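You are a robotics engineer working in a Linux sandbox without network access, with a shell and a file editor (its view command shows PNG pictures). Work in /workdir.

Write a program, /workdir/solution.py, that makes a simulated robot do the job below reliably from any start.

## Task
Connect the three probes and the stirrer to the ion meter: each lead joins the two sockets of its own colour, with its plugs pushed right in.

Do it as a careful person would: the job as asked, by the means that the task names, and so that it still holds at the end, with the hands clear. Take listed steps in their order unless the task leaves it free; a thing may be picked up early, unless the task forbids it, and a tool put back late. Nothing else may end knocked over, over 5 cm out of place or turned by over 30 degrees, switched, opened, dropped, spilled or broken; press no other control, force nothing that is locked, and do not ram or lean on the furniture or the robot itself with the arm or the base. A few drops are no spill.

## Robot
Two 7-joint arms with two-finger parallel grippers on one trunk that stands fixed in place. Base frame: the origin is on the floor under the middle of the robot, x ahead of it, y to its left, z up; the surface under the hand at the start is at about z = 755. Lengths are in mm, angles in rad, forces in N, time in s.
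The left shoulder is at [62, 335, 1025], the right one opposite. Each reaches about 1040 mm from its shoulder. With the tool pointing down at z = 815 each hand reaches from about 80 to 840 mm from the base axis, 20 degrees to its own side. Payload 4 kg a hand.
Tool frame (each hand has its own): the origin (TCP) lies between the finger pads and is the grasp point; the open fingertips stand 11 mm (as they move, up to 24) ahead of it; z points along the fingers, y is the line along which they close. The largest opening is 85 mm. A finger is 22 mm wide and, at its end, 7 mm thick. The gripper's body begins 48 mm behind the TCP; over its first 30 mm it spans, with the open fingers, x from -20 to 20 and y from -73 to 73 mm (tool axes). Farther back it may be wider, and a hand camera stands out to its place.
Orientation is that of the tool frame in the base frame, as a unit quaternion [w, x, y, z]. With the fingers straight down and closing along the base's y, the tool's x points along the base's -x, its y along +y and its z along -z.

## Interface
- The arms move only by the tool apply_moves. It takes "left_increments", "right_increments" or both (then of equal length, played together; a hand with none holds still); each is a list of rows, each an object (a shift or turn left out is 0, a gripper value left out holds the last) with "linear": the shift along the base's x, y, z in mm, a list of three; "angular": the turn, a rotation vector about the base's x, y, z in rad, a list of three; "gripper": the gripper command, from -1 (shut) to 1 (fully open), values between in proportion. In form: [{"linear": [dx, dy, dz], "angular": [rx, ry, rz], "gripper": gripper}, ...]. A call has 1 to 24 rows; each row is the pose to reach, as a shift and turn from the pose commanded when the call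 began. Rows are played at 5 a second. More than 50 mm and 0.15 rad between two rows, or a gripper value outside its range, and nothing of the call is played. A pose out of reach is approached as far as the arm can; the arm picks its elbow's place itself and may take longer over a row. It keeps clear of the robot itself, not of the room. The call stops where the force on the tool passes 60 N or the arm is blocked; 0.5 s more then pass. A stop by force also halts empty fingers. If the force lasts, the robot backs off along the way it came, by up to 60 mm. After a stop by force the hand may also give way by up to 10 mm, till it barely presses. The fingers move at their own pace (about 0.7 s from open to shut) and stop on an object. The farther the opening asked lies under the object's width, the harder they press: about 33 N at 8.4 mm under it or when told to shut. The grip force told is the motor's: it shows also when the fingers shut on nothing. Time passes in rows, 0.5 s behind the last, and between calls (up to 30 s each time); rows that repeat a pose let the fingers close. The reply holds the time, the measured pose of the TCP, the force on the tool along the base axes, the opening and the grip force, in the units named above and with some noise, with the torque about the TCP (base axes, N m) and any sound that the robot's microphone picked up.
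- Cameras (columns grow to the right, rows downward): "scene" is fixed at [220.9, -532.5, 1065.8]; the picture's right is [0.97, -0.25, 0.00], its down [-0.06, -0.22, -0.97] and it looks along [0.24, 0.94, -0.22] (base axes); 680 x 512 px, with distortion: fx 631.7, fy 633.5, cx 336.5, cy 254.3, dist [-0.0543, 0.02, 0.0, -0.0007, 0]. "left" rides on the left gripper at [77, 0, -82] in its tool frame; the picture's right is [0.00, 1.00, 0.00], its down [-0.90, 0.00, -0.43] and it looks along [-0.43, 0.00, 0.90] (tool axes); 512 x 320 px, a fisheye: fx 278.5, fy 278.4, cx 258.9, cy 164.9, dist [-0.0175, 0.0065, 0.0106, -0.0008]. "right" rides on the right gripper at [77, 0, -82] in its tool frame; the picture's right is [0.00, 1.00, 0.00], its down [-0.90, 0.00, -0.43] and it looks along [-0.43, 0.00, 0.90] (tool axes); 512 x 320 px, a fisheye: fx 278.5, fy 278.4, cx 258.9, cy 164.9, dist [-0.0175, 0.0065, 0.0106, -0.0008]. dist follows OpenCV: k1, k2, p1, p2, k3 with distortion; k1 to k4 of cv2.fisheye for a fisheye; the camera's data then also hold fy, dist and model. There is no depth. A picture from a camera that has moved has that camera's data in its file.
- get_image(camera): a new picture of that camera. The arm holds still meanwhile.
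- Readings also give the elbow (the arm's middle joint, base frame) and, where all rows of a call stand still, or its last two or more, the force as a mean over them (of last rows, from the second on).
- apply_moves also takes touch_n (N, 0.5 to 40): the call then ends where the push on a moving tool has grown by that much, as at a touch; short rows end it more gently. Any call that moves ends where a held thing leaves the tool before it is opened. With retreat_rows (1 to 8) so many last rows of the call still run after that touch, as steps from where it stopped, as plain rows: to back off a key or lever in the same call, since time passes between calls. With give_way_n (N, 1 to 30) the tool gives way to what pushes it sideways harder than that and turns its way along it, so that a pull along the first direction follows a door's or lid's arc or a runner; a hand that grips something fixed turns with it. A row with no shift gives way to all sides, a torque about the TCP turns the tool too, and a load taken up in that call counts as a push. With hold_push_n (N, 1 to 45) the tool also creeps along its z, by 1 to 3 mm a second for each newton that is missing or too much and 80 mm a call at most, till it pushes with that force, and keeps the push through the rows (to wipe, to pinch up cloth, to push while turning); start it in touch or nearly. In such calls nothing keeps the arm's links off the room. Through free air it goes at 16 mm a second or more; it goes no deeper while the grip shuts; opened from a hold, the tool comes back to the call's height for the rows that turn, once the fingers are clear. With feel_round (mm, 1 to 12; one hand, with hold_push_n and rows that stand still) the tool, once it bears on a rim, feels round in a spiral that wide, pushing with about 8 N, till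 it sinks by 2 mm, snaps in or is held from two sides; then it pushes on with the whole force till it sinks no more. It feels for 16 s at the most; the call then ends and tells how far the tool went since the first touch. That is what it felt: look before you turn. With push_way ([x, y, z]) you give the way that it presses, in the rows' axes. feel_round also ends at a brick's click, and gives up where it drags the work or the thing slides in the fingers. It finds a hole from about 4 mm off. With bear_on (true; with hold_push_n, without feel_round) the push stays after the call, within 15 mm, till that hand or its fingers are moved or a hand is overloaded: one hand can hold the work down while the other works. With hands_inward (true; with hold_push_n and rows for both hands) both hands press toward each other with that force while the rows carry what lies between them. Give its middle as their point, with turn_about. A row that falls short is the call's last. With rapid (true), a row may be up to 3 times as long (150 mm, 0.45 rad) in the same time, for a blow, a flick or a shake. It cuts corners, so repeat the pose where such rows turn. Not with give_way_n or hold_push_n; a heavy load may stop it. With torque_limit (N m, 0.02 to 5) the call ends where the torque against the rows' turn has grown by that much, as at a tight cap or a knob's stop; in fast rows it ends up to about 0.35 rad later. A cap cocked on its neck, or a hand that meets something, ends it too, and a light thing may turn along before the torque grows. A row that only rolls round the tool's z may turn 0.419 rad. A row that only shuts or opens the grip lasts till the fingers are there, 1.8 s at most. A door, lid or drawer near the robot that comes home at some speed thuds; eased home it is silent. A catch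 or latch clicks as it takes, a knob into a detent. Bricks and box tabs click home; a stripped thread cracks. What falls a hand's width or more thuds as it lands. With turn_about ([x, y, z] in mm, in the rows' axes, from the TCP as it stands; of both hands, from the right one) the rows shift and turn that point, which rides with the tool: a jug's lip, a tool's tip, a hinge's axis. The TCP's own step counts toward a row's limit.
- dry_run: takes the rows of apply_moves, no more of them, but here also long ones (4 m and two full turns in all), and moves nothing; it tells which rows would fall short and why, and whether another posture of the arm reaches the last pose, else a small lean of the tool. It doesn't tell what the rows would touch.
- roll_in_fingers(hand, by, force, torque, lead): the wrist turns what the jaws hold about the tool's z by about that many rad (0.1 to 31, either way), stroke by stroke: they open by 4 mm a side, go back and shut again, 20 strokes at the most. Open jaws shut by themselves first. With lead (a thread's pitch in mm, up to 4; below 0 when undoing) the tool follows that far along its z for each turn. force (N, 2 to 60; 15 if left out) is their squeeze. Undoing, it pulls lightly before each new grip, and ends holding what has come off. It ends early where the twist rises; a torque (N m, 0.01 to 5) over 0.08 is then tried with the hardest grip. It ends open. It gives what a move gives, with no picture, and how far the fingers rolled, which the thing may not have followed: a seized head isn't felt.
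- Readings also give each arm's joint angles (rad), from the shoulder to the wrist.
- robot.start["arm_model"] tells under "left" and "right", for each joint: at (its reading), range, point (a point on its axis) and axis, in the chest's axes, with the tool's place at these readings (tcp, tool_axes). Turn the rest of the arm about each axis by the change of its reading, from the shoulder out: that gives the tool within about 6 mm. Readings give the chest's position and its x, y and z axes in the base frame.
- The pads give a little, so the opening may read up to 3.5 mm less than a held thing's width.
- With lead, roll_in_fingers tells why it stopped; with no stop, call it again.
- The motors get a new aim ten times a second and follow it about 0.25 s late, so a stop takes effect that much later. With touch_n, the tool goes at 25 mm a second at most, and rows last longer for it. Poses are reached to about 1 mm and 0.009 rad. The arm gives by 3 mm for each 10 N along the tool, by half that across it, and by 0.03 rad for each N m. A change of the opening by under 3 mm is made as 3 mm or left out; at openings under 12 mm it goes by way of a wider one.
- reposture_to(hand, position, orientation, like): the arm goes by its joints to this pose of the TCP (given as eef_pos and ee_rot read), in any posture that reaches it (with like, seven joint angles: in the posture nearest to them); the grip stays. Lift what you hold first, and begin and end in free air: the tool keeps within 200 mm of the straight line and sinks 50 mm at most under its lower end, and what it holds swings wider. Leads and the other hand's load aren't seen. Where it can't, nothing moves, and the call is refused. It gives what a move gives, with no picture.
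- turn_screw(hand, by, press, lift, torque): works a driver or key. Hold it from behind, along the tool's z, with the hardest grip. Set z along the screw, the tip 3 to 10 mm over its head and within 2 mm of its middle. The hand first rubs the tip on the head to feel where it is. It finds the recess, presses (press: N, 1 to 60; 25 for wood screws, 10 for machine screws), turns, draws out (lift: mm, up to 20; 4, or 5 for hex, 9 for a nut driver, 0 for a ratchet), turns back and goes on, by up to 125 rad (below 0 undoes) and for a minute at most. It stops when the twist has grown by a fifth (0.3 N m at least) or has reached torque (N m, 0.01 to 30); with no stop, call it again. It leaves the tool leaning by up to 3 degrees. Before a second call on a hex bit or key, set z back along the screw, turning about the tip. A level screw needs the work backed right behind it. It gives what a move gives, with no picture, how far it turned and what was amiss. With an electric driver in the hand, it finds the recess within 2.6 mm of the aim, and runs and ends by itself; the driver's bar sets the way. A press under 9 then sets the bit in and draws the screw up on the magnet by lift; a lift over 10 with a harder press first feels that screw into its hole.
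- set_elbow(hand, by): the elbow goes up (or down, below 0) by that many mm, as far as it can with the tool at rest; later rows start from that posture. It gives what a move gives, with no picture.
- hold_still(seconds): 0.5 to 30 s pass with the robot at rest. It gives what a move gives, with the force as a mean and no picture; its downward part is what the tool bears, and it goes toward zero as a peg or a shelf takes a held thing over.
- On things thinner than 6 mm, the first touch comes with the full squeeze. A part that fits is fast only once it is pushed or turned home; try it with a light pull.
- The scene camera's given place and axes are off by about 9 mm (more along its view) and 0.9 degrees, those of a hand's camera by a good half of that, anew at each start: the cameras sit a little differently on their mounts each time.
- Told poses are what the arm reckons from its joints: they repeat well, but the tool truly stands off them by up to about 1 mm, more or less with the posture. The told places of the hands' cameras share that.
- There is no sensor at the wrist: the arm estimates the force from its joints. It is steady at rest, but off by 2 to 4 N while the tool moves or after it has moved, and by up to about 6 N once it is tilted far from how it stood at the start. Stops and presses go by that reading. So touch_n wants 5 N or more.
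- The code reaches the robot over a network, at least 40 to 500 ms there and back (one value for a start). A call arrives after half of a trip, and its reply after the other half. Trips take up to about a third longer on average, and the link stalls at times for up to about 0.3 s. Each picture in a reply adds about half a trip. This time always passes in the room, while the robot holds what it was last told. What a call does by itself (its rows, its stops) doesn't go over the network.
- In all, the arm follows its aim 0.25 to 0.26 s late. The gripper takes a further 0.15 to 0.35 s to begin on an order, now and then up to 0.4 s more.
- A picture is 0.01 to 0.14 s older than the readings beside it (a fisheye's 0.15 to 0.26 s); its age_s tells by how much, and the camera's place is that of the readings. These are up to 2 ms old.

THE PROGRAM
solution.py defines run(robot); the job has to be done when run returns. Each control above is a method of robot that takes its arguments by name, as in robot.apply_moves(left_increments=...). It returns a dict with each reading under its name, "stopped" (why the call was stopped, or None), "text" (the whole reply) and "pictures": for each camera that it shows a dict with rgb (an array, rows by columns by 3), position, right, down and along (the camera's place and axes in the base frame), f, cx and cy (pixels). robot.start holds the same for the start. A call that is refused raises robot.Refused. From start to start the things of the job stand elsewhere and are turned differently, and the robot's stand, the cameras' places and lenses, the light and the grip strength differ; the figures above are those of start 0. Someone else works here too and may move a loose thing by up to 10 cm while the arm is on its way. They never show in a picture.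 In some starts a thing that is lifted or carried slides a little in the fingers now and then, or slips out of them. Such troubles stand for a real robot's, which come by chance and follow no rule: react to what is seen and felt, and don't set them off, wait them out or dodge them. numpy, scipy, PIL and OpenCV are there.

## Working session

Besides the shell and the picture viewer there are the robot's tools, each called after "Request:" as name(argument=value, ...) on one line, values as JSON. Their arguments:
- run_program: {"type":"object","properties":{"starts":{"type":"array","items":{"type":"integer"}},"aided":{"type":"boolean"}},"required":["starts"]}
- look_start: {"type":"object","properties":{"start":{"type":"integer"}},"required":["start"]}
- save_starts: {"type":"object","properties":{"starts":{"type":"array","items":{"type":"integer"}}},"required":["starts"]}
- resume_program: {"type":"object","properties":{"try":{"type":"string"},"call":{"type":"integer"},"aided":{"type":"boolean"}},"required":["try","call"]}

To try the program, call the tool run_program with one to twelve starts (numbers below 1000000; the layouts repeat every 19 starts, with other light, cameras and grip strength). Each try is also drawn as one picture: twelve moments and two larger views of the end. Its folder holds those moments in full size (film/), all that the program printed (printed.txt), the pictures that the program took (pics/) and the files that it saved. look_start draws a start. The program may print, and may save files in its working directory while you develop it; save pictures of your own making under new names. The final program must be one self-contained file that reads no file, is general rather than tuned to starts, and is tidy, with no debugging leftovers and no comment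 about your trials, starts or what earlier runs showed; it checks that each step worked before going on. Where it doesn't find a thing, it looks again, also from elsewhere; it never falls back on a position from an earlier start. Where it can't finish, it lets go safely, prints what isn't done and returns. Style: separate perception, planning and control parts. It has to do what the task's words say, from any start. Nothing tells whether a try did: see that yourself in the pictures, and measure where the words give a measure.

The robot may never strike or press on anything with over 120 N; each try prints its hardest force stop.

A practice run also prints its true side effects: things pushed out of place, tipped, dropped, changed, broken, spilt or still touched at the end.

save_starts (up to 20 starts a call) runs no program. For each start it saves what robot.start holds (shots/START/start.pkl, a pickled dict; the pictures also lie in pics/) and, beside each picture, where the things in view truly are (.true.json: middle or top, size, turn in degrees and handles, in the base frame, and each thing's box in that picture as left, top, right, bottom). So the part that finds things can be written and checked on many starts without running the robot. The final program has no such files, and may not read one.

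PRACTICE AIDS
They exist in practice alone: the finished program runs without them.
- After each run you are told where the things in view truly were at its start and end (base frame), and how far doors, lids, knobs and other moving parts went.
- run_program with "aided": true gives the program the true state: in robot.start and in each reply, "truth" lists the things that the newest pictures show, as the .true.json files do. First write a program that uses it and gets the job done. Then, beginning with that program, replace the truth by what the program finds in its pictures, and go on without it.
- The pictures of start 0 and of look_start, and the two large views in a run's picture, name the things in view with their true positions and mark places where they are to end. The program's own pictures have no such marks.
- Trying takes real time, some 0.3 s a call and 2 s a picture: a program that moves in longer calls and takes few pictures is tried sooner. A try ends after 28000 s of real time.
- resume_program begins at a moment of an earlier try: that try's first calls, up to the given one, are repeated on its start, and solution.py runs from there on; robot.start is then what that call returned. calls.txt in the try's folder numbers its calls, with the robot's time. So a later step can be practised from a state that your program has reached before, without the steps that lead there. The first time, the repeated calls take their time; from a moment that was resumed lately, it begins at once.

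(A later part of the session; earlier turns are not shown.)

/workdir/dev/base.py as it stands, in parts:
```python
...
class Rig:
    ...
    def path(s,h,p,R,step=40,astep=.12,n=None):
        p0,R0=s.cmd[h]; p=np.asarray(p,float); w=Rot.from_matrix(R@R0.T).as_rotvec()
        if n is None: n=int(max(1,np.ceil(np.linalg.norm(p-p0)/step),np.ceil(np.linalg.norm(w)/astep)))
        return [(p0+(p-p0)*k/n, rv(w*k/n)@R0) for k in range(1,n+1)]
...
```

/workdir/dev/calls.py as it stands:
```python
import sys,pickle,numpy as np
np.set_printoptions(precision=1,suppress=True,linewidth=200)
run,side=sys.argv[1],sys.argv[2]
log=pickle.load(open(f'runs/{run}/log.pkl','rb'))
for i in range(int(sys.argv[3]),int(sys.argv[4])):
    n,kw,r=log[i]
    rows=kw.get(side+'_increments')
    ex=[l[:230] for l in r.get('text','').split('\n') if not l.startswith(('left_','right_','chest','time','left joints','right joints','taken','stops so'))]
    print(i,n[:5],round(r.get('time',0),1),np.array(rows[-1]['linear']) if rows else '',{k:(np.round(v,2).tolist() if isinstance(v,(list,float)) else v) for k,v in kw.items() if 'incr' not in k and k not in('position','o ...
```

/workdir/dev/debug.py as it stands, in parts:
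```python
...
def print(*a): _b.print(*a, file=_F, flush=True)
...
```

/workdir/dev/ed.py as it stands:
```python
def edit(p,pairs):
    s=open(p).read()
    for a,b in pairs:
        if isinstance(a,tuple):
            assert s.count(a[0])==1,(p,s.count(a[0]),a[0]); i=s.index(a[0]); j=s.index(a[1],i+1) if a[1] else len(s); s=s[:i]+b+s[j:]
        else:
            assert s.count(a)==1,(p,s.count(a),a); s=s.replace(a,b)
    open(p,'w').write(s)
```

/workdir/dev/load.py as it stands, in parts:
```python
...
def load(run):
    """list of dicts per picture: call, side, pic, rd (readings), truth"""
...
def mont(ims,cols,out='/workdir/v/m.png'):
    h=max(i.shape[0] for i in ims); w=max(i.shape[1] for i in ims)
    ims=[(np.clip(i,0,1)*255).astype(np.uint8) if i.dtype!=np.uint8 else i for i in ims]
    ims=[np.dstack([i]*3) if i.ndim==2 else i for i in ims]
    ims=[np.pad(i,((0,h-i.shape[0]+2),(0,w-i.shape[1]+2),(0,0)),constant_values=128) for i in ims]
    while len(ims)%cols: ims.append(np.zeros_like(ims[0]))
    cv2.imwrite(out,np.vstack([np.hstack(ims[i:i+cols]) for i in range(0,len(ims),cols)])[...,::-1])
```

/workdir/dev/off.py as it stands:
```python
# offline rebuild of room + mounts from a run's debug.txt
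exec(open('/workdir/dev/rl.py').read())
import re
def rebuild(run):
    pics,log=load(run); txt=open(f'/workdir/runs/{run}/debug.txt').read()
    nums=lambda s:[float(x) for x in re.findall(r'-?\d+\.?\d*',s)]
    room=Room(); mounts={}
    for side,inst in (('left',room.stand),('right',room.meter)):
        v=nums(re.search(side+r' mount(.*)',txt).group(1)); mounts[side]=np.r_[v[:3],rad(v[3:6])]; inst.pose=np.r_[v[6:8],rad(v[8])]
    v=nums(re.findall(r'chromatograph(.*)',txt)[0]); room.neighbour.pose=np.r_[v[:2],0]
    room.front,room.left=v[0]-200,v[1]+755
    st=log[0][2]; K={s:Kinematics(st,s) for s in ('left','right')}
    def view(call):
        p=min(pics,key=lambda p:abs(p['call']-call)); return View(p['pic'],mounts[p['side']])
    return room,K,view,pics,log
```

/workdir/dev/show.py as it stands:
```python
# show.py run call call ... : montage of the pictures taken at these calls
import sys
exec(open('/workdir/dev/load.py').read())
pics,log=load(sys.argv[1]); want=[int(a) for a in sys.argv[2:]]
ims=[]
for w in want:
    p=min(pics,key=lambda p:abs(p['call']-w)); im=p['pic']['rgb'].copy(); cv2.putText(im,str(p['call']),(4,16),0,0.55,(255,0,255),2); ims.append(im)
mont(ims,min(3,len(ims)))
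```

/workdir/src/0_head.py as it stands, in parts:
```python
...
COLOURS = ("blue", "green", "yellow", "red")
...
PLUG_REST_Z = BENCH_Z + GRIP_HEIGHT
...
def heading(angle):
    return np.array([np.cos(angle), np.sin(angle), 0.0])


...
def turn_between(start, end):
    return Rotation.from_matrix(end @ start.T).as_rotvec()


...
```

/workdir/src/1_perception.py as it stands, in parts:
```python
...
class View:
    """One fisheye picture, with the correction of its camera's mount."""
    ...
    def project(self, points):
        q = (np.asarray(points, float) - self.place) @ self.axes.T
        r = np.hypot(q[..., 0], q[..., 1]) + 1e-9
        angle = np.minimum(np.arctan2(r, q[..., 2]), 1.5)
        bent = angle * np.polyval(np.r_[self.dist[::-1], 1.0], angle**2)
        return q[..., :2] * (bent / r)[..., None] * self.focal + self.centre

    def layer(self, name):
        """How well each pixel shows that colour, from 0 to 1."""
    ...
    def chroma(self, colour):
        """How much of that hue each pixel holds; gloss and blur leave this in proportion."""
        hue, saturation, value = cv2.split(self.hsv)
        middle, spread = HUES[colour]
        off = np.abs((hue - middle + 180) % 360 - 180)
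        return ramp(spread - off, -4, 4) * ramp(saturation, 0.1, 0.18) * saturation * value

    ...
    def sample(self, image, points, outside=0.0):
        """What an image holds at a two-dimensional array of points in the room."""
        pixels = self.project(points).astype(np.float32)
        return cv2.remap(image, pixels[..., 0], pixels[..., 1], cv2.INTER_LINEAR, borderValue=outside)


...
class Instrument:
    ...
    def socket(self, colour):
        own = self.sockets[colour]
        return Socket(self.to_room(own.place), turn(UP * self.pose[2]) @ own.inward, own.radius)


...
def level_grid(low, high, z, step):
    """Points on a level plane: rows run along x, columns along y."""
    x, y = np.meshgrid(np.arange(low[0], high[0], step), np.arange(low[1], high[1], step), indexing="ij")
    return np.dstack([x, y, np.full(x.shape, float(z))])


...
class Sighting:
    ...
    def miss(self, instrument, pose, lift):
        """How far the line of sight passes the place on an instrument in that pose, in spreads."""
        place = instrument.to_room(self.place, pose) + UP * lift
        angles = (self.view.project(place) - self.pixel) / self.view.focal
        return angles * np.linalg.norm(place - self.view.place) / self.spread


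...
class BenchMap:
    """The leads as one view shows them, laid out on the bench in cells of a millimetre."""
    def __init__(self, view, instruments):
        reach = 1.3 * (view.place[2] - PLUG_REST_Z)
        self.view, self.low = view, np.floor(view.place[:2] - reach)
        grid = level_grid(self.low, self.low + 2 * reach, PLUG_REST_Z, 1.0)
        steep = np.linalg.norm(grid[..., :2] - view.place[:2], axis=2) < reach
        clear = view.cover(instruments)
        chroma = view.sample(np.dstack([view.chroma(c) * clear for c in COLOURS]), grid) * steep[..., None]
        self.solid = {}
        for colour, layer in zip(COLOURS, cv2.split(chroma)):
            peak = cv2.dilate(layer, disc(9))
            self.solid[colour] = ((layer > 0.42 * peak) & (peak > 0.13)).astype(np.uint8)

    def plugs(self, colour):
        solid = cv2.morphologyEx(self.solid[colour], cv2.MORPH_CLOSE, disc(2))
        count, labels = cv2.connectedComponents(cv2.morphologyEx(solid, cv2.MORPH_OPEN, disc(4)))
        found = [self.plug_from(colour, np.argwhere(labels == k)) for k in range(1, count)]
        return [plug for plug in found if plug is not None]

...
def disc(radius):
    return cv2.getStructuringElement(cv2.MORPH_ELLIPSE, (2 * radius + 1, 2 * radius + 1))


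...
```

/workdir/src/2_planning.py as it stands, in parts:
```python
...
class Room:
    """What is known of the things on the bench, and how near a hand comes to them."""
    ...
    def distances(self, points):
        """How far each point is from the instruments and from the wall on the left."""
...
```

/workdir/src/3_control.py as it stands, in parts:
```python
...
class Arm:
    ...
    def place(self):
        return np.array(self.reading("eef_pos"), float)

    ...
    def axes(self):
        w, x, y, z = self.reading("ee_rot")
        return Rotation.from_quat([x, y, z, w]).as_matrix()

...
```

```bash
cd /workdir && cat > dev/pl.py <<'EOF'
import sys,pickle
log=pickle.load(open(f'/workdir/runs/{sys.argv[1]}/log.pkl','rb')); a,b=int(sys.argv[2]),int(sys.argv[3])
print([(n,kw['camera'][0]) for n,(name,kw,r) in enumerate(log) if name=='get_image' and a<=n<=b])
EOF
python3 dev/pl.py 021_start100 60 300; python3 dev/pl.py 021_start412 460 580; python3 dev/show.py 021_start100 70 228 232 236 252 262 && cp v/m.png v/a.png; python3 dev/show.py 021_start412 473 484 492 515 520 526 540 544 552; python3 dev/calls.py 021_start412 left 494 541 | cut -c1-200
```

```text
[(64, 'r'), (67, 'r'), (71, 'r'), (75, 'r'), (84, 'r'), (89, 'r'), (103, 'r'), (130, 'r'), (133, 'r'), (143, 'r'), (147, 'r'), (159, 'r'), (184, 'r'), (187, 'r'), (196, 'r'), (200, 'r'), (213, 'r'), (236, 'r'), (239, 'r'), (242, 'r'), (245, 'r'), (250, 'r'), (268, 'r'), (271, 'r'), (276, 'r'), (293, 'r'), (296, 'r'), (299, 'r')]
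[(461, 'l'), (465, 'l'), (473, 'l'), (485, 'l'), (493, 'l'), (510, 'l'), (514, 'l'), (526, 'l'), (544, 'l'), (552, 'r'), (560, 'l'), (564, 'l'), (567, 'l'), (571, 'l'), (575, 'l'), (579, 'l')]
494 apply 809.6 [ -0.5  -0.7 -52.3] {'touch_n': 14} [631.0, 346.3, 957.4] [-1.6, -1.5, -1.1] 11.9
495 apply 811.3 [-0.1 -0.3 -6.1] {} [631.5, 346.4, 952.7] [0.8, -0.3, 3.5] 11.9
496 apply 812.3 [-0.2  0.  -0.9] {} [631.9, 346.4, 952.5] [-0.1, -0.6, 4.1] 11.9
497 apply 813.5 [-1.  -0.  -3.4] {} [631.2, 346.3, 949.5] [0.6, -0.6, 4.9] 11.9
498 apply 814.7 [-1.   0.1 -5.6] {} [631.2, 346.5, 946.0] [2.6, -1.4, 6.8] 11.9
499 apply 815.9 [-0.8 -0.3 -6.7] {} [631.8, 346.6, 944.4] [3.0, -1.4, 12.9] 11.9 heard: snap
500 apply 817.2 [-1.1 -0.5 -5.6] {} [631.7, 346.5, 944.4] [1.4, 0.1, 21.5] 11.9
501 apply 818.4 [ 5.2  1.2 14.7] {} [632.0, 346.4, 944.6] [-1.1, -2.1, 2.3] 11.9
502 apply 820.2 [0. 0. 0.] {} [632.1, 346.5, 943.7] [-0.2, -2.0, -0.2] 28.0
503 apply 821.0 [0. 0. 0.] {} [632.1, 346.5, 943.6] [-0.1, -2.0, -0.2] 28.0
504 apply 822.5 [-49.3  23.   25.4] {} [582.6, 370.0, 968.9] [-1.5, -2.1, -0.7] 28.0
505 repos 825.0  {} [512.1, 234.2, 977.3] [0.5, -1.4, -2.1] 28.0
506 repos 827.4  {} [414.0, 201.9, 953.7] [0.6, -0.8, -0.1] 28.0
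507 repos 829.9  {} [366.0, 265.1, 936.4] [1.4, 0.6, 1.3] 28.0
508 repos 832.3  {} [402.9, 365.0, 975.4] [0.7, -0.3, 0.2] 28.0
509 apply 834.4 [0. 0. 0.] {} [403.1, 364.8, 975.1] [0.6, 0.1, 0.1] 70.3
510 get_i 0  {} None None None
511 repos 836.8  {} [514.3, 318.9, 1002.8] [0.9, 0.3, 0.4] 70.7
512 repos 838.5  {} [626.1, 274.0, 1030.5] [-1.3, -0.5, -0.2] 70.3
513 apply 839.3 [0. 0. 0.] {} [626.0, 273.9, 1030.8] [-1.3, -0.7, -0.2] 70.3
514 get_i 0  {} None None None
515 repos 841.9  {} [619.0, 168.4, 995.9] [0.5, 0.6, 0.6] 70.3
516 repos 844.0  {} [625.8, 110.3, 993.0] [-0.7, 0.4, -1.3] 70.3
517 repos 846.1  {} [638.7, 120.8, 983.9] [-0.2, -1.8, -0.2] 70.3
518 repos 848.1  {} [624.0, 194.1, 947.2] [-0.8, -1.4, -0.4] 70.3
519 repos 850.7  {} [543.9, 299.2, 891.3] [0.8, -1.7, 0.1] 70.7
520 repos 852.8  {} [389.8, 390.8, 854.8] [8.3, -9.5, 4.3] 72.8
521 repos 853.6  {} [390.0, 390.7, 854.4] [7.3, -9.4, 4.3] 72.4
522 repos 854.5  {} [389.9, 390.7, 854.3] [7.2, -9.3, 4.2] 72.4
523 repos 856.2  {} [392.2, 386.5, 903.8] [9.8, -13.9, -0.7] 72.8
524 repos 857.9  {} [388.1, 393.8, 854.6] [5.4, -5.3, 6.0] 72.1
525 apply 859.9 [0. 0. 0.] {} [390.0, 390.4, 854.3] [7.2, -10.0, 4.9] 47.9
526 get_i 0  {} None None None
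527 apply 861.5 [  2.1  19.8 -32.9] {} [391.5, 411.6, 823.2] [5.3, -8.5, 9.9] 23.4
528 apply 863.4 [  0.6  -1.4 -25.8] {'touch_n': 14} [391.8, 411.4, 798.2] [4.4, -7.1, 13.1] 23.1
529 apply 864.5 [ 0.3 -1.2 -0.8] {'touch_n': 14} [391.8, 411.0, 797.8] [4.1, -6.0, 12.2] 23.1
530 apply 865.5 [ 0.3 -0.8 -0.4] {'touch_n': 14} [391.5, 410.1, 797.2] [3.4, -4.1, 12.1] 23.1
531 apply 866.6 [0.6 0.1 0.2] {'touch_n': 14} [392.0, 410.3, 797.4] [2.6, -4.4, 12.6] 23.1
532 apply 868.4 [  0.1  -0.1 -23. ] {'touch_n': 5} [394.9, 409.3, 787.3] [3.2, -3.3, 11.7] 22.8 stopped in row 6 (left hand): the force on the tool changed by as much as was asked; the commanded pose 
533 apply 869.2 [0.  0.  0.5] {} [394.9, 409.3, 787.4] [3.0, -3.4, 11.5] 22.8
534 apply 870.8 [0. 0. 0.] {} [397.9, 405.6, 788.4] [7.0, -10.0, 12.7] 3.8
535 apply 871.6 [0. 0. 0.] {} [397.9, 405.6, 788.4] [6.9, -10.0, 12.7] 3.8
536 apply 874.5 [0. 0. 0.] {} [401.8, 401.9, 791.6] [7.2, -8.2, 8.1] 33.9
537 apply 875.3 [0. 0. 0.] {} [401.7, 401.9, 791.6] [7.1, -8.2, 8.2] 33.9
538 apply 876.6 [ 0.  0. 60.] {'touch_n': 15} [392.7, 409.7, 801.3] [0.4, -0.4, 0.8] 29.0 stopped in row 1 (left hand): the held thing left the tool; the commanded pose is now the measured one
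539 repos 879.3  {} [406.2, 402.1, 849.7] [-0.4, -1.5, -0.1] 28.0
540 repos 881.6  {} [397.6, 387.2, 888.2] [1.6, -2.3, -0.9] 28.3
```

View /workdir/v/a.png

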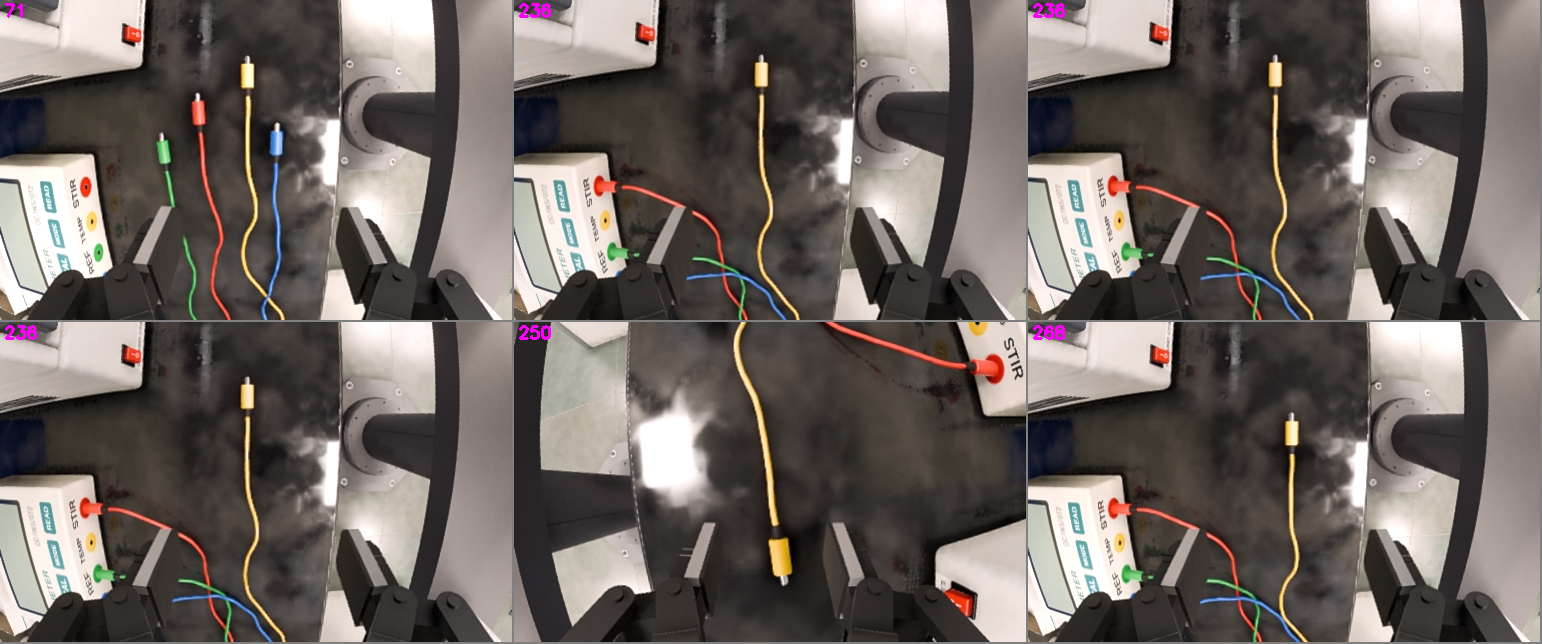

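View /workdir/v/m.png

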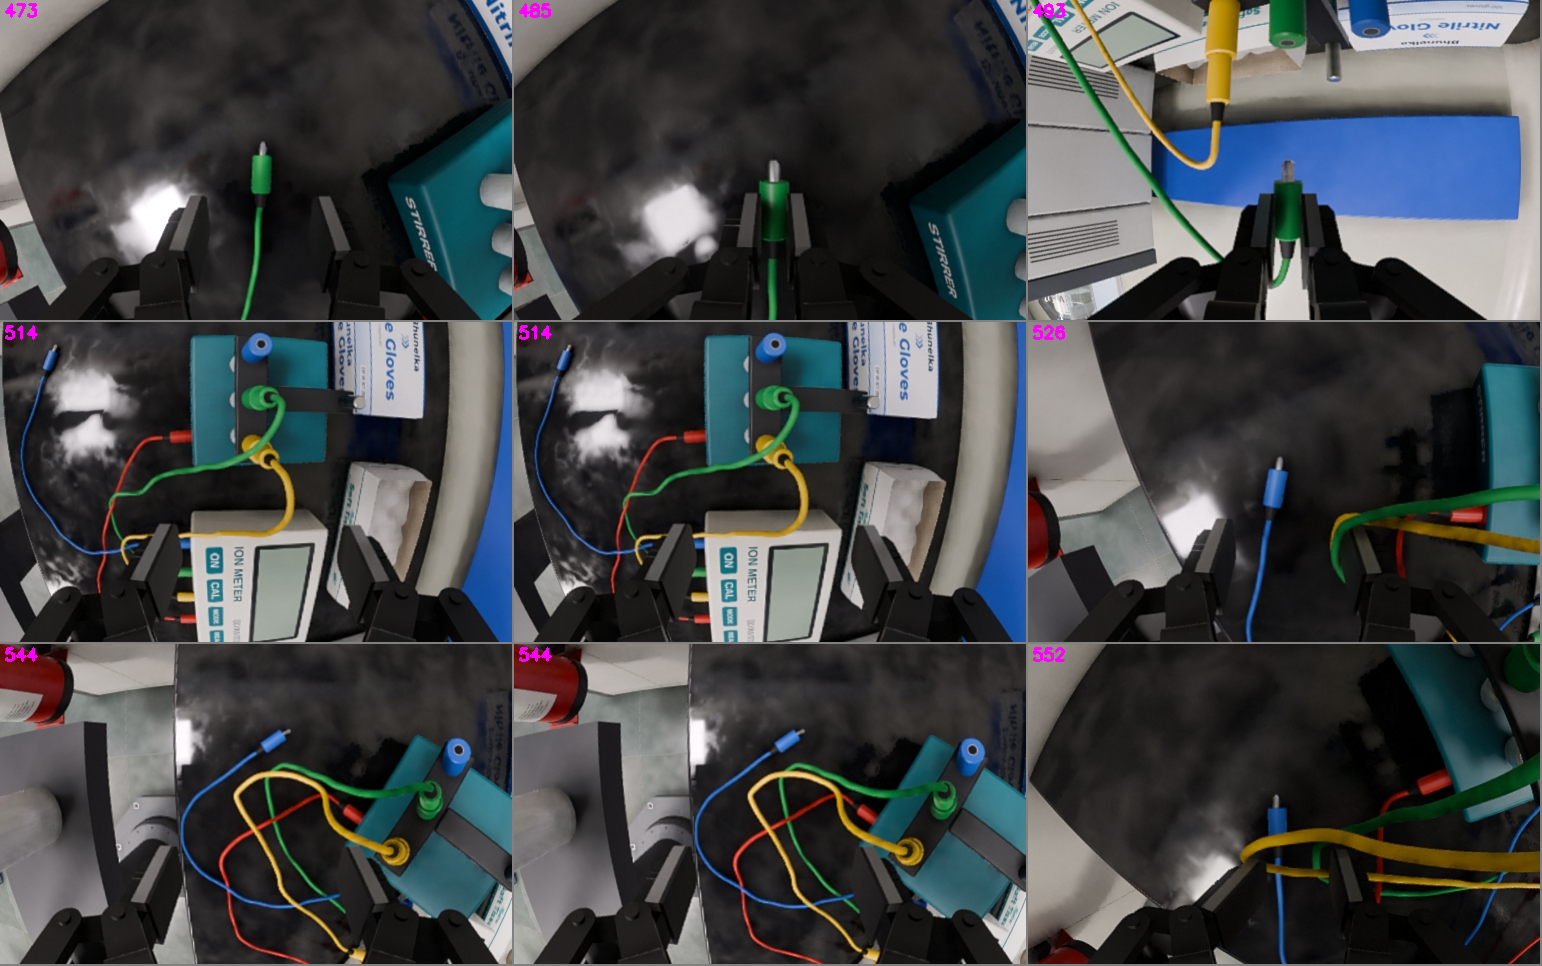

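```bash
cd /workdir && cat > dev/t23.py <<'EOF'
exec(open('/workdir/dev/off.py').read())
room,K,view,pics,log=rebuild('021_start100')
ims=[]
for c in (71,236,250,268):
    v=view(c); b=BenchMap(v,room.instruments); t=min([t for t in [p for p in pics if p['call']==c][0]['truth'] if t['name']=='yellow lead plug'],key=lambda t:t['centre'][1])['centre']
    g=level_grid(np.array(t[:2])-30,np.array(t[:2])+30,PLUG_REST_Z,1.0); i,j=(np.array(t[:2])-30-b.low).astype(int)
    up=lambda a:cv2.resize(a.astype(np.float32),None,fx=4,fy=4,interpolation=cv2.INTER_NEAREST)
    ims+=[up(v.sample(v.rgb,g)),up(v.sample(v.chroma('yellow'),g)*1.5),up(b.solid['yellow'][i:i+60,j:j+60]),up(v.sample(v.layer('yellow'),g))]
    print(c,len(b.plugs('yellow')))
mont(ims,8,'/workdir/v/a.png')
tr=[t for t in pics[-1]['truth'] if t['name'].endswith('lead')]
room,K,view,pics,log=rebuild('021_start177'); print([t for t in pics[-1]['truth'] if t['name']=='blue lead'])
ims=[]
for s in (177,255,334,704,781,858):
    f=sorted(glob.glob(f'runs/021_start{s}/film/*.png'))[-1]; im=cv2.imread(f)[...,::-1]; ims.append(cv2.resize(im,(510,384),interpolation=cv2.INTER_AREA)); 
print(im.shape); mont(ims,3)
EOF
python3 dev/t23.py
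```

```text
71 0
236 2
250 1
268 1
[{'name': 'blue lead', 'centre': [576.0, 316.0, 849.0], 'corners': [[517.0, 256.0, 769.0], [595.0, 217.0, 788.0], [643.0, 401.0, 954.0], [643.0, 401.0, 954.0]], 'top_z': 977.0}]
(400, 640, 3)
```

View /workdir/v/a.png

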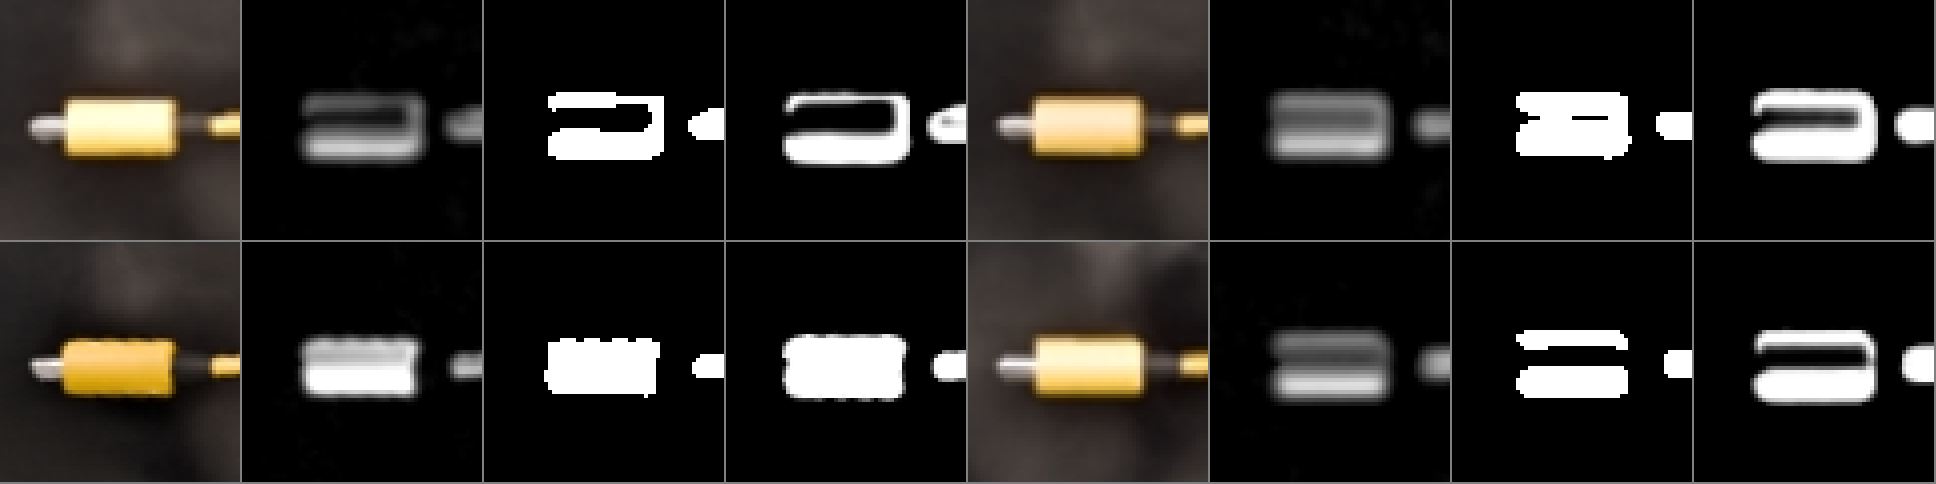

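View /workdir/v/m.png

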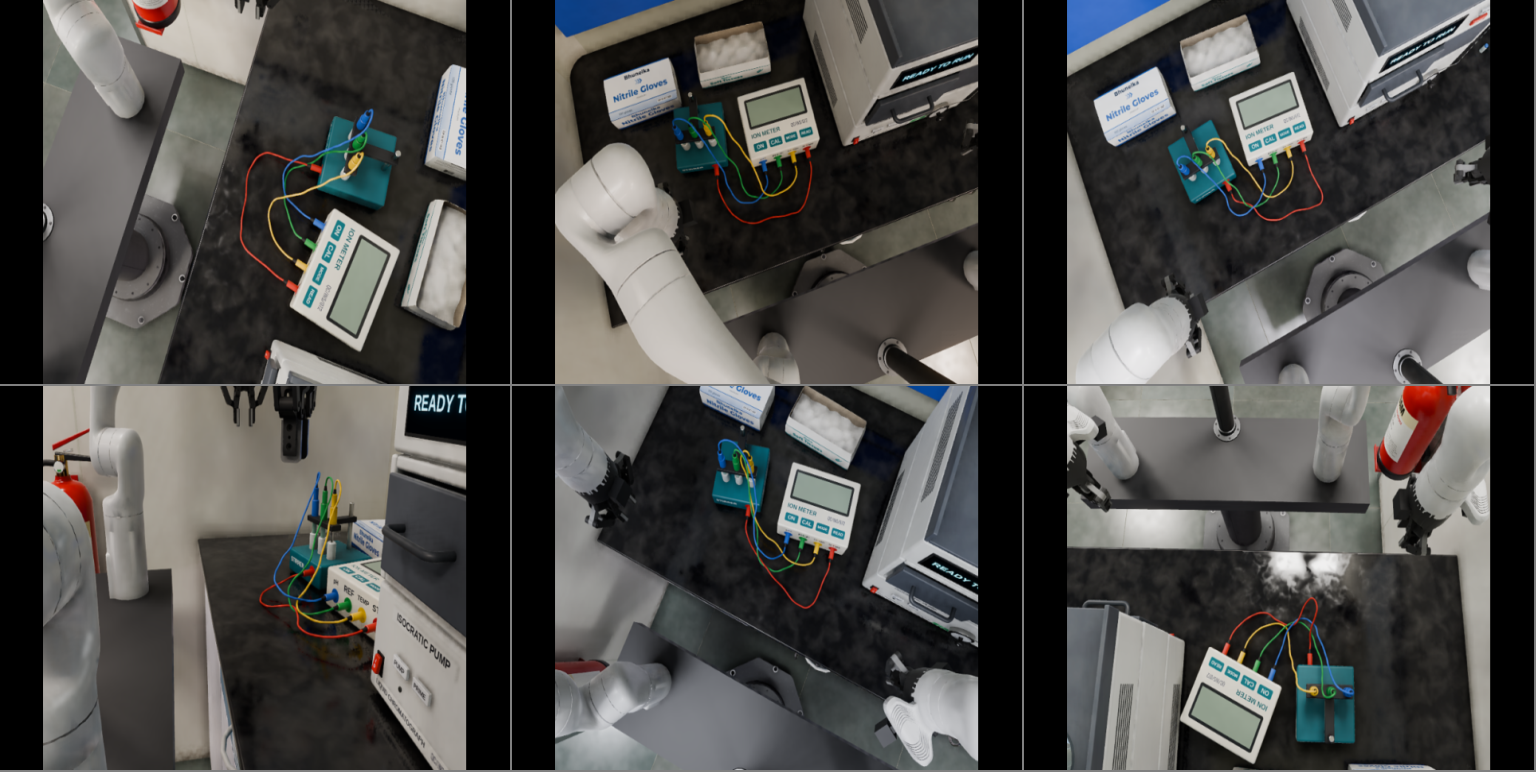

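```bash
cd /workdir && cat > dev/mkset.py <<'EOF'
# collects the downward views of runs with truth, for detector tests
exec(open('/workdir/dev/off.py').read())
out=[]
for d in sorted(sum([glob.glob(f'runs/{r}_start*') for r in sys.argv[1:]],[])):
    run=os.path.basename(d)
    try: room,K,view,pics,log=rebuild(run)
    except Exception as e: print(run,e); continue
    for p in pics[12:]:
        v=view(p['call']); op=p['rd'][p['side']+'_opening']
        if op>40 and v.axes[2][2]<-0.7 and v.place[0]<640:
            out.append(dict(run=run,call=p['call'],pic=p['pic'],mount=np.r_[v.told_axes@(v.place-v.told_place),turn_between(np.eye(3),(v.axes@v.told_axes.T).T)],truth=[t for t in p['truth'] if t['name'].endswith('plug')],poses=[i.pose for i in room.instruments],op=op))
print(len(out)); pickle.dump(out,open('/tmp/set.pkl','wb'))
EOF
python3 dev/mkset.py 020 021
cat > dev/t24.py <<'EOF'
exec(open('/workdir/dev/load.py').read())
S=pickle.load(open('/tmp/set.pkl','rb'))[::int(sys.argv[1])]
def expose(rgb,g): return (np.clip((rgb/255.)**2.2*g,0,1)**(1/2.2)*255).astype(np.uint8)
for g in map(float,sys.argv[2:]):
    n=Counter(); miss=[]; fp=[]; err=[]
    for s in S:
        room=Room()
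        for i,p in zip((room.meter,room.stand,room.neighbour),s['poses']): i.pose=p
        v=View(dict(s['pic'],rgb=expose(s['pic']['rgb'],g)),s['mount']); b=BenchMap(v,room.instruments)
        for c in COLOURS:
            ps=b.plugs(c); ts=[np.array(t['centre']) for t in s['truth'] if t['name'].startswith(c)]
            for t in ts:
                u,w=v.project(t)
                if t[2]<766 and 110<u<400 and 30<w<175 and room.distances(t[None])[0]>45:
                    d=min([np.linalg.norm((p.place-t)[:2]) for p in ps],default=99); n[c]+=1
                    if d>6: miss.append((s['run'][4:],s['call'],c))
                    else: err.append(d)
            fp+=[(s['run'][4:],s['call'],c) for p in ps if min([np.linalg.norm((p.place-t)[:2]) for t in ts],default=99)>12]
    print('gain',g,'n',sum(n.values()),'miss',len(miss),dict(Counter(m[2] for m in miss)),'fp',len(fp),'err %.2f'%np.mean(err)); print('  ',miss[:9],'\n  FP',fp[:6])
EOF
time python3 dev/t24.py 2 1 1.8 0.4
```

```text
588
gain 1.0 n 363 miss 6 {'yellow': 6} fp 43 err 1.48
   [('start9', 220, 'yellow'), ('start9', 235, 'yellow'), ('start100', 71, 'yellow'), ('start100', 184, 'yellow'), ('start100', 242, 'yellow'), ('start100', 299, 'yellow')] 
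  FP [('start13', 462, 'yellow'), ('start13', 462, 'red'), ('start13', 469, 'blue'), ('start5', 470, 'blue'), ('start5', 470, 'yellow'), ('start5', 470, 'red')]
gain 1.8 n 363 miss 39 {'yellow': 38, 'blue': 1} fp 63 err 1.51
   [('start11', 71, 'yellow'), ('start13', 71, 'yellow'), ('start13', 124, 'yellow'), ('start13', 175, 'yellow'), ('start14', 70, 'yellow'), ('start14', 123, 'yellow'), ('start14', 175, 'yellow'), ('start18', 119, 'yellow'), ('start6', 126, 'yellow')] 
  FP [('start12', 70, 'red'), ('start12', 70, 'red'), ('start12', 127, 'red'), ('start12', 127, 'red'), ('start12', 127, 'red'), ('start12', 183, 'yellow')]
gain 0.4 n 363 miss 6 {'yellow': 6} fp 33 err 1.48
   [('start9', 220, 'yellow'), ('start9', 235, 'yellow'), ('start100', 71, 'yellow'), ('start100', 184, 'yellow'), ('start100', 242, 'yellow'), ('start100', 299, 'yellow')] 
  FP [('start13', 462, 'yellow'), ('start13', 462, 'red'), ('start13', 469, 'blue'), ('start5', 470, 'blue'), ('start5', 470, 'yellow'), ('start5', 470, 'red')]
real	1m38.987s
user	1m35.439s
sys	0m7.645s
```

```bash
cd /workdir && cat > /tmp/e4.py <<'EOF'
exec(open('/workdir/dev/ed.py').read())
edit('/workdir/src/1_perception.py', [
(("        self.solid = {}\n", "    def plugs(self"), '''        glossy = view.sample(view.layer("value"), grid) > 0.8
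        self.solid = {}
        for colour, layer in zip(COLOURS, cv2.split(chroma)):
            peak = cv2.dilate(layer, disc(9))
            washed_out = glossy & (cv2.morphologyEx(layer, cv2.MORPH_CLOSE, disc(6)) > 0.18 * peak) & (peak > 0.25)
            self.solid[colour] = ((layer > 0.42 * peak) & (peak > 0.13) | washed_out).astype(np.uint8)

'''),
])
EOF
python3 /tmp/e4.py
cat >> dev/t24.py <<'EOF'
    pickle.dump((fp,miss),open('/tmp/fp%s.pkl'%g,'wb'))
EOF
sed -i "s/fp+=\[(s\['run'\]\[4:\],s\['call'\],c) for p in ps/fp+=[(s['run'],s['call'],c,p.place,v.project(p.place)) for p in ps/; s/,'\\\\n  FP',fp\[:6\])/)/" dev/t24.py
(python3 dev/t24.py 2 1 2.6 > /tmp/o1 & python3 dev/t24.py 2 1.8 > /tmp/o2; wait; cat /tmp/o1 /tmp/o2)
cat > dev/t25.py <<'EOF'
exec(open('/workdir/dev/load.py').read())
S={(s['run'],s['call']):s for s in pickle.load(open('/tmp/set.pkl','rb'))}
fp,_=pickle.load(open('/tmp/fp%s.pkl'%sys.argv[1],'rb')); ims=[]
for run,call,c,p,px in fp[:60]:
    im=cv2.getRectSubPix(S[run,call]['pic']['rgb'],(75,75),tuple(map(float,px))); im=cv2.resize(im,None,fx=2,fy=2); cv2.circle(im,(75,75),4,(255,0,255),1)
    cv2.putText(im,'%s %d,%d'%(c[0],*p[:2]),(2,12),0,0.45,(255,0,255),1); ims.append(im)
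mont(ims,10)
EOF
python3 dev/t25.py 1.0
```

```text
gain 1.0 n 363 miss 0 {} fp 40 err 1.49
   []
gain 2.6 n 363 miss 0 {} fp 81 err 1.57
   []
gain 1.8 n 363 miss 0 {} fp 61 err 1.53
   []
```

View /workdir/v/m.png

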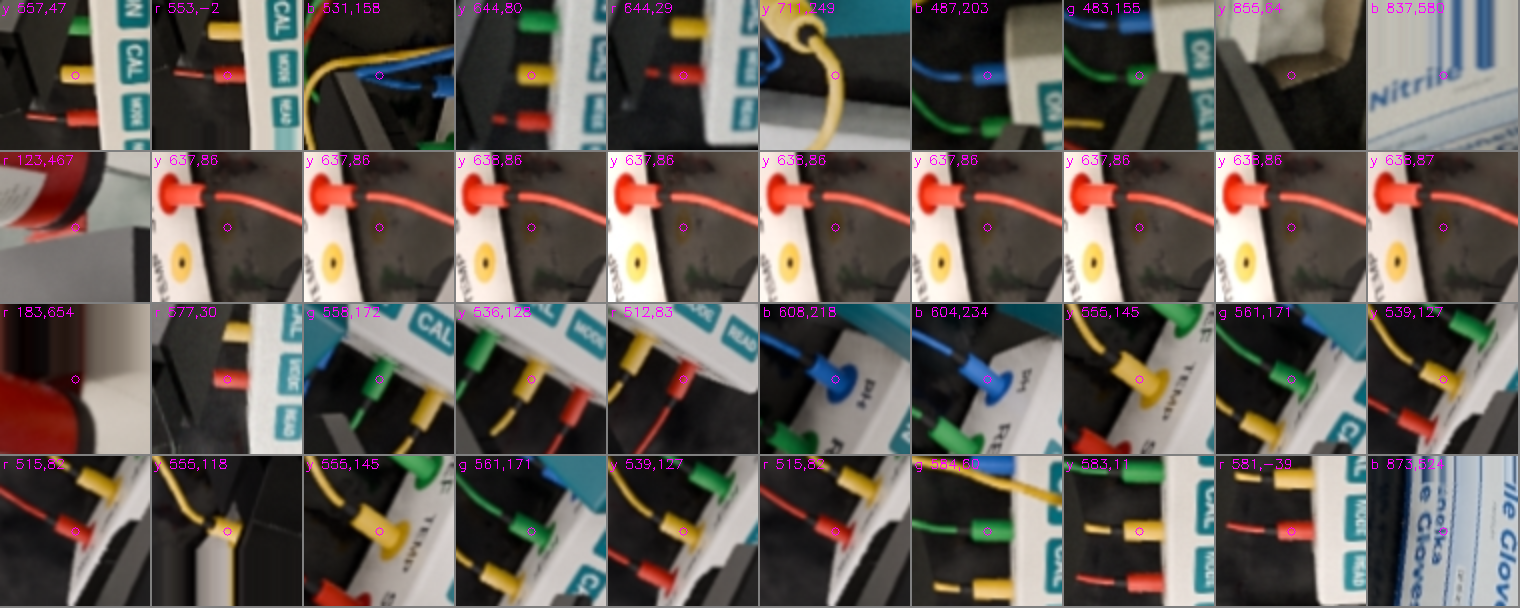

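```bash
cd /workdir && cat > dev/t26.py <<'EOF'
exec(open('/workdir/dev/load.py').read())
S=pickle.load(open('/tmp/set.pkl','rb'))[int(sys.argv[1])::2]
def expose(rgb,g): return (np.clip((rgb/255.)**2.2*g,0,1)**(1/2.2)*255).astype(np.uint8)
g=float(sys.argv[2]); T=[];F=[]
for s in S:
    room=Room()
    for i,p in zip((room.meter,room.stand,room.neighbour),s['poses']): i.pose=p
    for inst in (room.meter,room.stand):
        for c in COLOURS:
            if any(t['name'].startswith(c) and np.linalg.norm(t['centre']-inst.socket(c).place)<25 for t in s['truth']): inst.plugged.add(c)
    v=View(dict(s['pic'],rgb=expose(s['pic']['rgb'],g)),s['mount']); b=BenchMap(v,room.instruments)
    for c in COLOURS:
        ts=[np.array(t['centre']) for t in s['truth'] if t['name'].startswith(c)]
        for p in b.plugs(c):
            patch=level_grid(p.place[:2]-6,p.place[:2]+6,PLUG_REST_Z,1.)
            ch=v.sample(v.chroma(c),patch).max(); val=v.sample(v.layer('value'),patch).max()
            pts=np.argwhere(b.solid[c])+b.low; cord=np.sum(np.linalg.norm(pts-(p.place-38*heading(p.yaw))[:2],axis=1)<20)
            row=(ch,val,ch/np.percentile(v.chroma(c),99.95),cord,*p.place[:2])
            (T if min([np.linalg.norm((p.place-t)[:2]) for t in ts],default=99)<12 else F).append((row,c,s['run'][9:],s['call']))
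A=np.array([t[0] for t in T]); np.set_printoptions(precision=2)
print(len(T),'true percentiles 0,1,5,50\n',np.percentile(A[:,:4],[0,1,5,50],axis=0))
print('low cord',[(t[1:],t[0][3]) for t in T if t[0][3]<30][:8])
seen=set()
for f in F:
    k=(f[1],f[2],round(f[0][4]/30),round(f[0][5]/30))
    if k not in seen and 270<f[0][4]<790: seen.add(k); print(np.array(f[0]),*f[1:])
EOF
(python3 dev/t26.py 1 1 > /tmp/o1 & python3 dev/t26.py 0 1.8 > /tmp/o2; wait; cat /tmp/o1 /tmp/o2 | cut -c1-330)
```

```text
534 true percentiles 0,1,5,50
 [[  0.29   0.34   0.69   0.  ]
 [  0.31   0.45   0.77   0.  ]
 [  0.34   0.57   0.84 130.6 ]
 [  0.52   0.8    1.03 193.  ]]
low cord [(('blue', '12', 366), np.int64(0)), (('yellow', '14', 292), np.int64(0)), (('yellow', '15', 129), np.int64(0)), (('blue', '16', 296), np.int64(0)), (('blue', '177', 305), np.int64(0)), (('yellow', '493', 379), np.int64(0)), (('yellow', '781', 69), np.int64(12)), (('blue', '935', 310), np.int64(0))]
[   0.14    0.91    0.21    0.    320.19 -235.67] red 12 242
[  0.13   0.6    0.19   0.   306.77 343.97] yellow 12 366
[  0.41   0.82   0.76   0.   712.55 248.51] yellow 6 456
[  0.18   0.31   0.33   1.   637.56  87.01] yellow 100 268
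[  0.63   0.93   0.9  282.   555.24 117.31] yellow 412 544
[  0.38   0.63   0.99 235.   561.68 171.3 ] green 412 567
[  0.65   0.83   1.04 263.   539.43 127.39] yellow 412 567
[  0.64   0.85   1.24 287.   515.89  82.61] red 412 567
[  0.55   0.79   1.06 226.   604.81 234.59] blue 412 717
[  0.55   0.83   0.98 226.   555.85 145.39] yellow 412 717
[  0.33   0.8    0.53 219.   344.17 417.23] yellow 412 769
543 true percentiles 0,1,5,50
 [[  0.32   0.43   0.6    0.  ]
 [  0.4    0.6    0.72   0.  ]
 [  0.44   0.76   0.82  67.  ]
 [  0.68   1.     1.03 201.  ]]
low cord [(('red', '18', 230), np.int64(3)), (('red', '18', 252), np.int64(3)), (('yellow', '7', 293), np.int64(1)), (('blue', '9', 220), np.int64(0)), (('blue', '9', 235), np.int64(0)), (('blue', '9', 274), np.int64(0)), (('blue', '255', 388), np.int64(0)), (('blue', '334', 441), np.int64(0))]
[  0.14   1.     0.18 201.   325.22   0.33] red 12 70
[  0.14   0.99   0.18 163.   327.44 -52.82] red 12 70
[  0.13   0.8    0.15   0.   311.99  20.14] red 12 127
[  0.16   0.25   0.21   0.   558.83  11.05] yellow 12 238
[  0.51   1.     0.72   0.   712.08 248.33] yellow 6 476
[  0.13   0.14   0.2  234.   633.82 518.68] blue 8 313
[  0.14   0.19   0.23   0.   682.99 -55.63] blue 9 70
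[  0.14   0.31   0.17   0.   636.17  41.94] red 100 130
[  0.21   0.38   0.42   5.   638.12  86.37] yellow 100 236
[  0.18   0.26   1.16   0.   475.08 450.21] yellow 255 573
[  0.14   0.29   0.17 527.   755.74 517.4 ] blue 334 333
[  0.44   0.75   0.94 109.   558.52 172.8 ] green 412 571
[  0.69   0.98   1.14 292.   513.43  83.25] red 412 571
[  0.69   0.81   1.08 186.   608.23 219.05] blue 412 618
[  0.13   0.15   0.21   0.   769.76 -79.11] blue 493 197
[  0.13   0.16   0.22   0.   639.17 489.6 ] blue 858 333
```

```bash
cd /workdir && cat > dev/t27.py <<'EOF'
exec(open('/workdir/dev/off.py').read())
rows=[]
for d in sorted(glob.glob('runs/02[01]_start*')):
    run=os.path.basename(d)
    if run=='021_start412': continue
    room,K,view,pics,log=rebuild(run); last={}
    for p in pics:
        for t in p['truth']:
            if t['name'].endswith(' lead'): last[t['name'].split()[0]]=t
    for c in COLOURS[:3]:
        t=last[c]
        if t['top_z']<960: continue
        A,P=room.meter.socket(c).place,room.stand.socket(c).place; F=np.array(t['corners'][0]); mid=(A+P)/2
        rows.append((COLOURS.index(c),np.linalg.norm((A-P)[:2]),F[0]-mid[0],(F[1]-A[1])/(P[1]-A[1]),F[2],t['top_z'],t['centre'][0]-mid[0],t['centre'][1]-mid[1],t['centre'][2],t['corners'][2][0]-P[0],t['corners'][3][1]-P[1]))
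R=np.array(rows); np.set_printoptions(precision=2); print(len(R),'span Fx Fshare Fz top cx cy cz maxx maxy'); print(np.percentile(R[:,1:],[0,10,50,90,100],axis=0))
EOF
python3 dev/t27.py; grep -h inspect runs/021_start{177,255,334,704,858}/debug.txt | sed -E "s/[\(\)',]//g; s/inspect //; s/(blue|green|yellow|red) //g" | cut -c1-60 | paste - - - - | cut -c1-220; grep -h -A1 "HIGH" runs/021_*/debug.txt | grep height | awk '{print $3,$5}' | tr '\n' ';'
```

```text
56 span Fx Fshare Fz top cx cy cz maxx maxy
[[ 171.92 -147.51    0.01  763.    965.    -71.51  -10.15  827.     -1.36  -69.11]
 [ 191.58 -139.76    0.11  766.5   971.5   -64.08   -3.47  840.5    -0.73  -10.18]
 [ 212.48 -121.54    0.26  779.    976.    -54.01   12.03  854.      1.16   -1.07]
 [ 238.93 -105.01    0.36  801.   1013.    -42.55   33.11  893.5     9.25    2.6 ]
 [ 249.02  -86.07    0.53  832.   1045.    -26.07   45.81  918.     25.84   24.31]]
[540] probe stand [0.2 5.1 None 7.5]	[544] probe stand [-0.4 -0.8 12.1 7.6]	[549] probe stand [0.2 19.8 -1.1 6.8]	[554] probe stand [-0.9 -0.9 None 3.0]
[561] ion meter [-0.8 -0.1 0.1 0.8]	[565] ion meter [-1.0 -0.5 1.8 1.8]	[611] probe stand [-0.5 -0.2 -1.6 8.2]	[615] probe stand [-0.6 np.float640.0 -1.0 6.0]
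[622] probe stand [-1.1 -0.8 -1.0 8.2]	[629] probe stand [-1.5 -1.5 -3.2 5.6]	[638] ion meter [0.1 0.6 0.2 0.6]	[643] ion meter [0.4 0.6 0.1 1.5]
[647] ion meter [0.1 0.4 8.9 1.8]	[588] probe stand [-0.2 9.6 14.2 8.0]	[592] probe stand [np.float640.0 0.9 7.5 3.6]	[598] probe stand [-0.9 -0.6 -1.9 7.5]
[603] probe stand [-1.4 -1.1 13.2 3.6]	[611] ion meter [0.8 1.5 1.9 2.1]	[616] ion meter [0.6 1.5 1.2 2.0]	[620] ion meter [0.4 0.9 2.0 2.1]
[525] probe stand [-0.4 -0.6 1.2 8.0]	[530] probe stand [-0.8 -0.4 0.2 6.2]	[536] probe stand [-0.8 -0.2 9.8 7.1]	[542] probe stand [-2.0 -2.0 0.8 6.0]
[551] ion meter [1.9 1.1 1.5 3.1]	[556] ion meter [0.9 0.2 1.9 1.1]	[547] probe stand [-0.2 19.9 -0.4 4.8]	[551] probe stand [-0.6 0.6 8.4 2.2]
[556] probe stand [-1.0 -0.9 8.6 7.0]	[561] probe stand [None 13.6 -1.6 3.0]	[571] ion meter [0.9 2.4 3.9 4.9]	[576] ion meter [0.9 2.2 2.4 4.5]
[581] ion meter [0.5 1.5 2.2 4.8]			
-0.4 12.2;0.1 12.0;0.1 12.0;-0.3 12.1;-0.2 12.1;0.1 11.9;-0.1 12.1;-0.2 9.3;0.2 11.9;-0.7 12.0;
```

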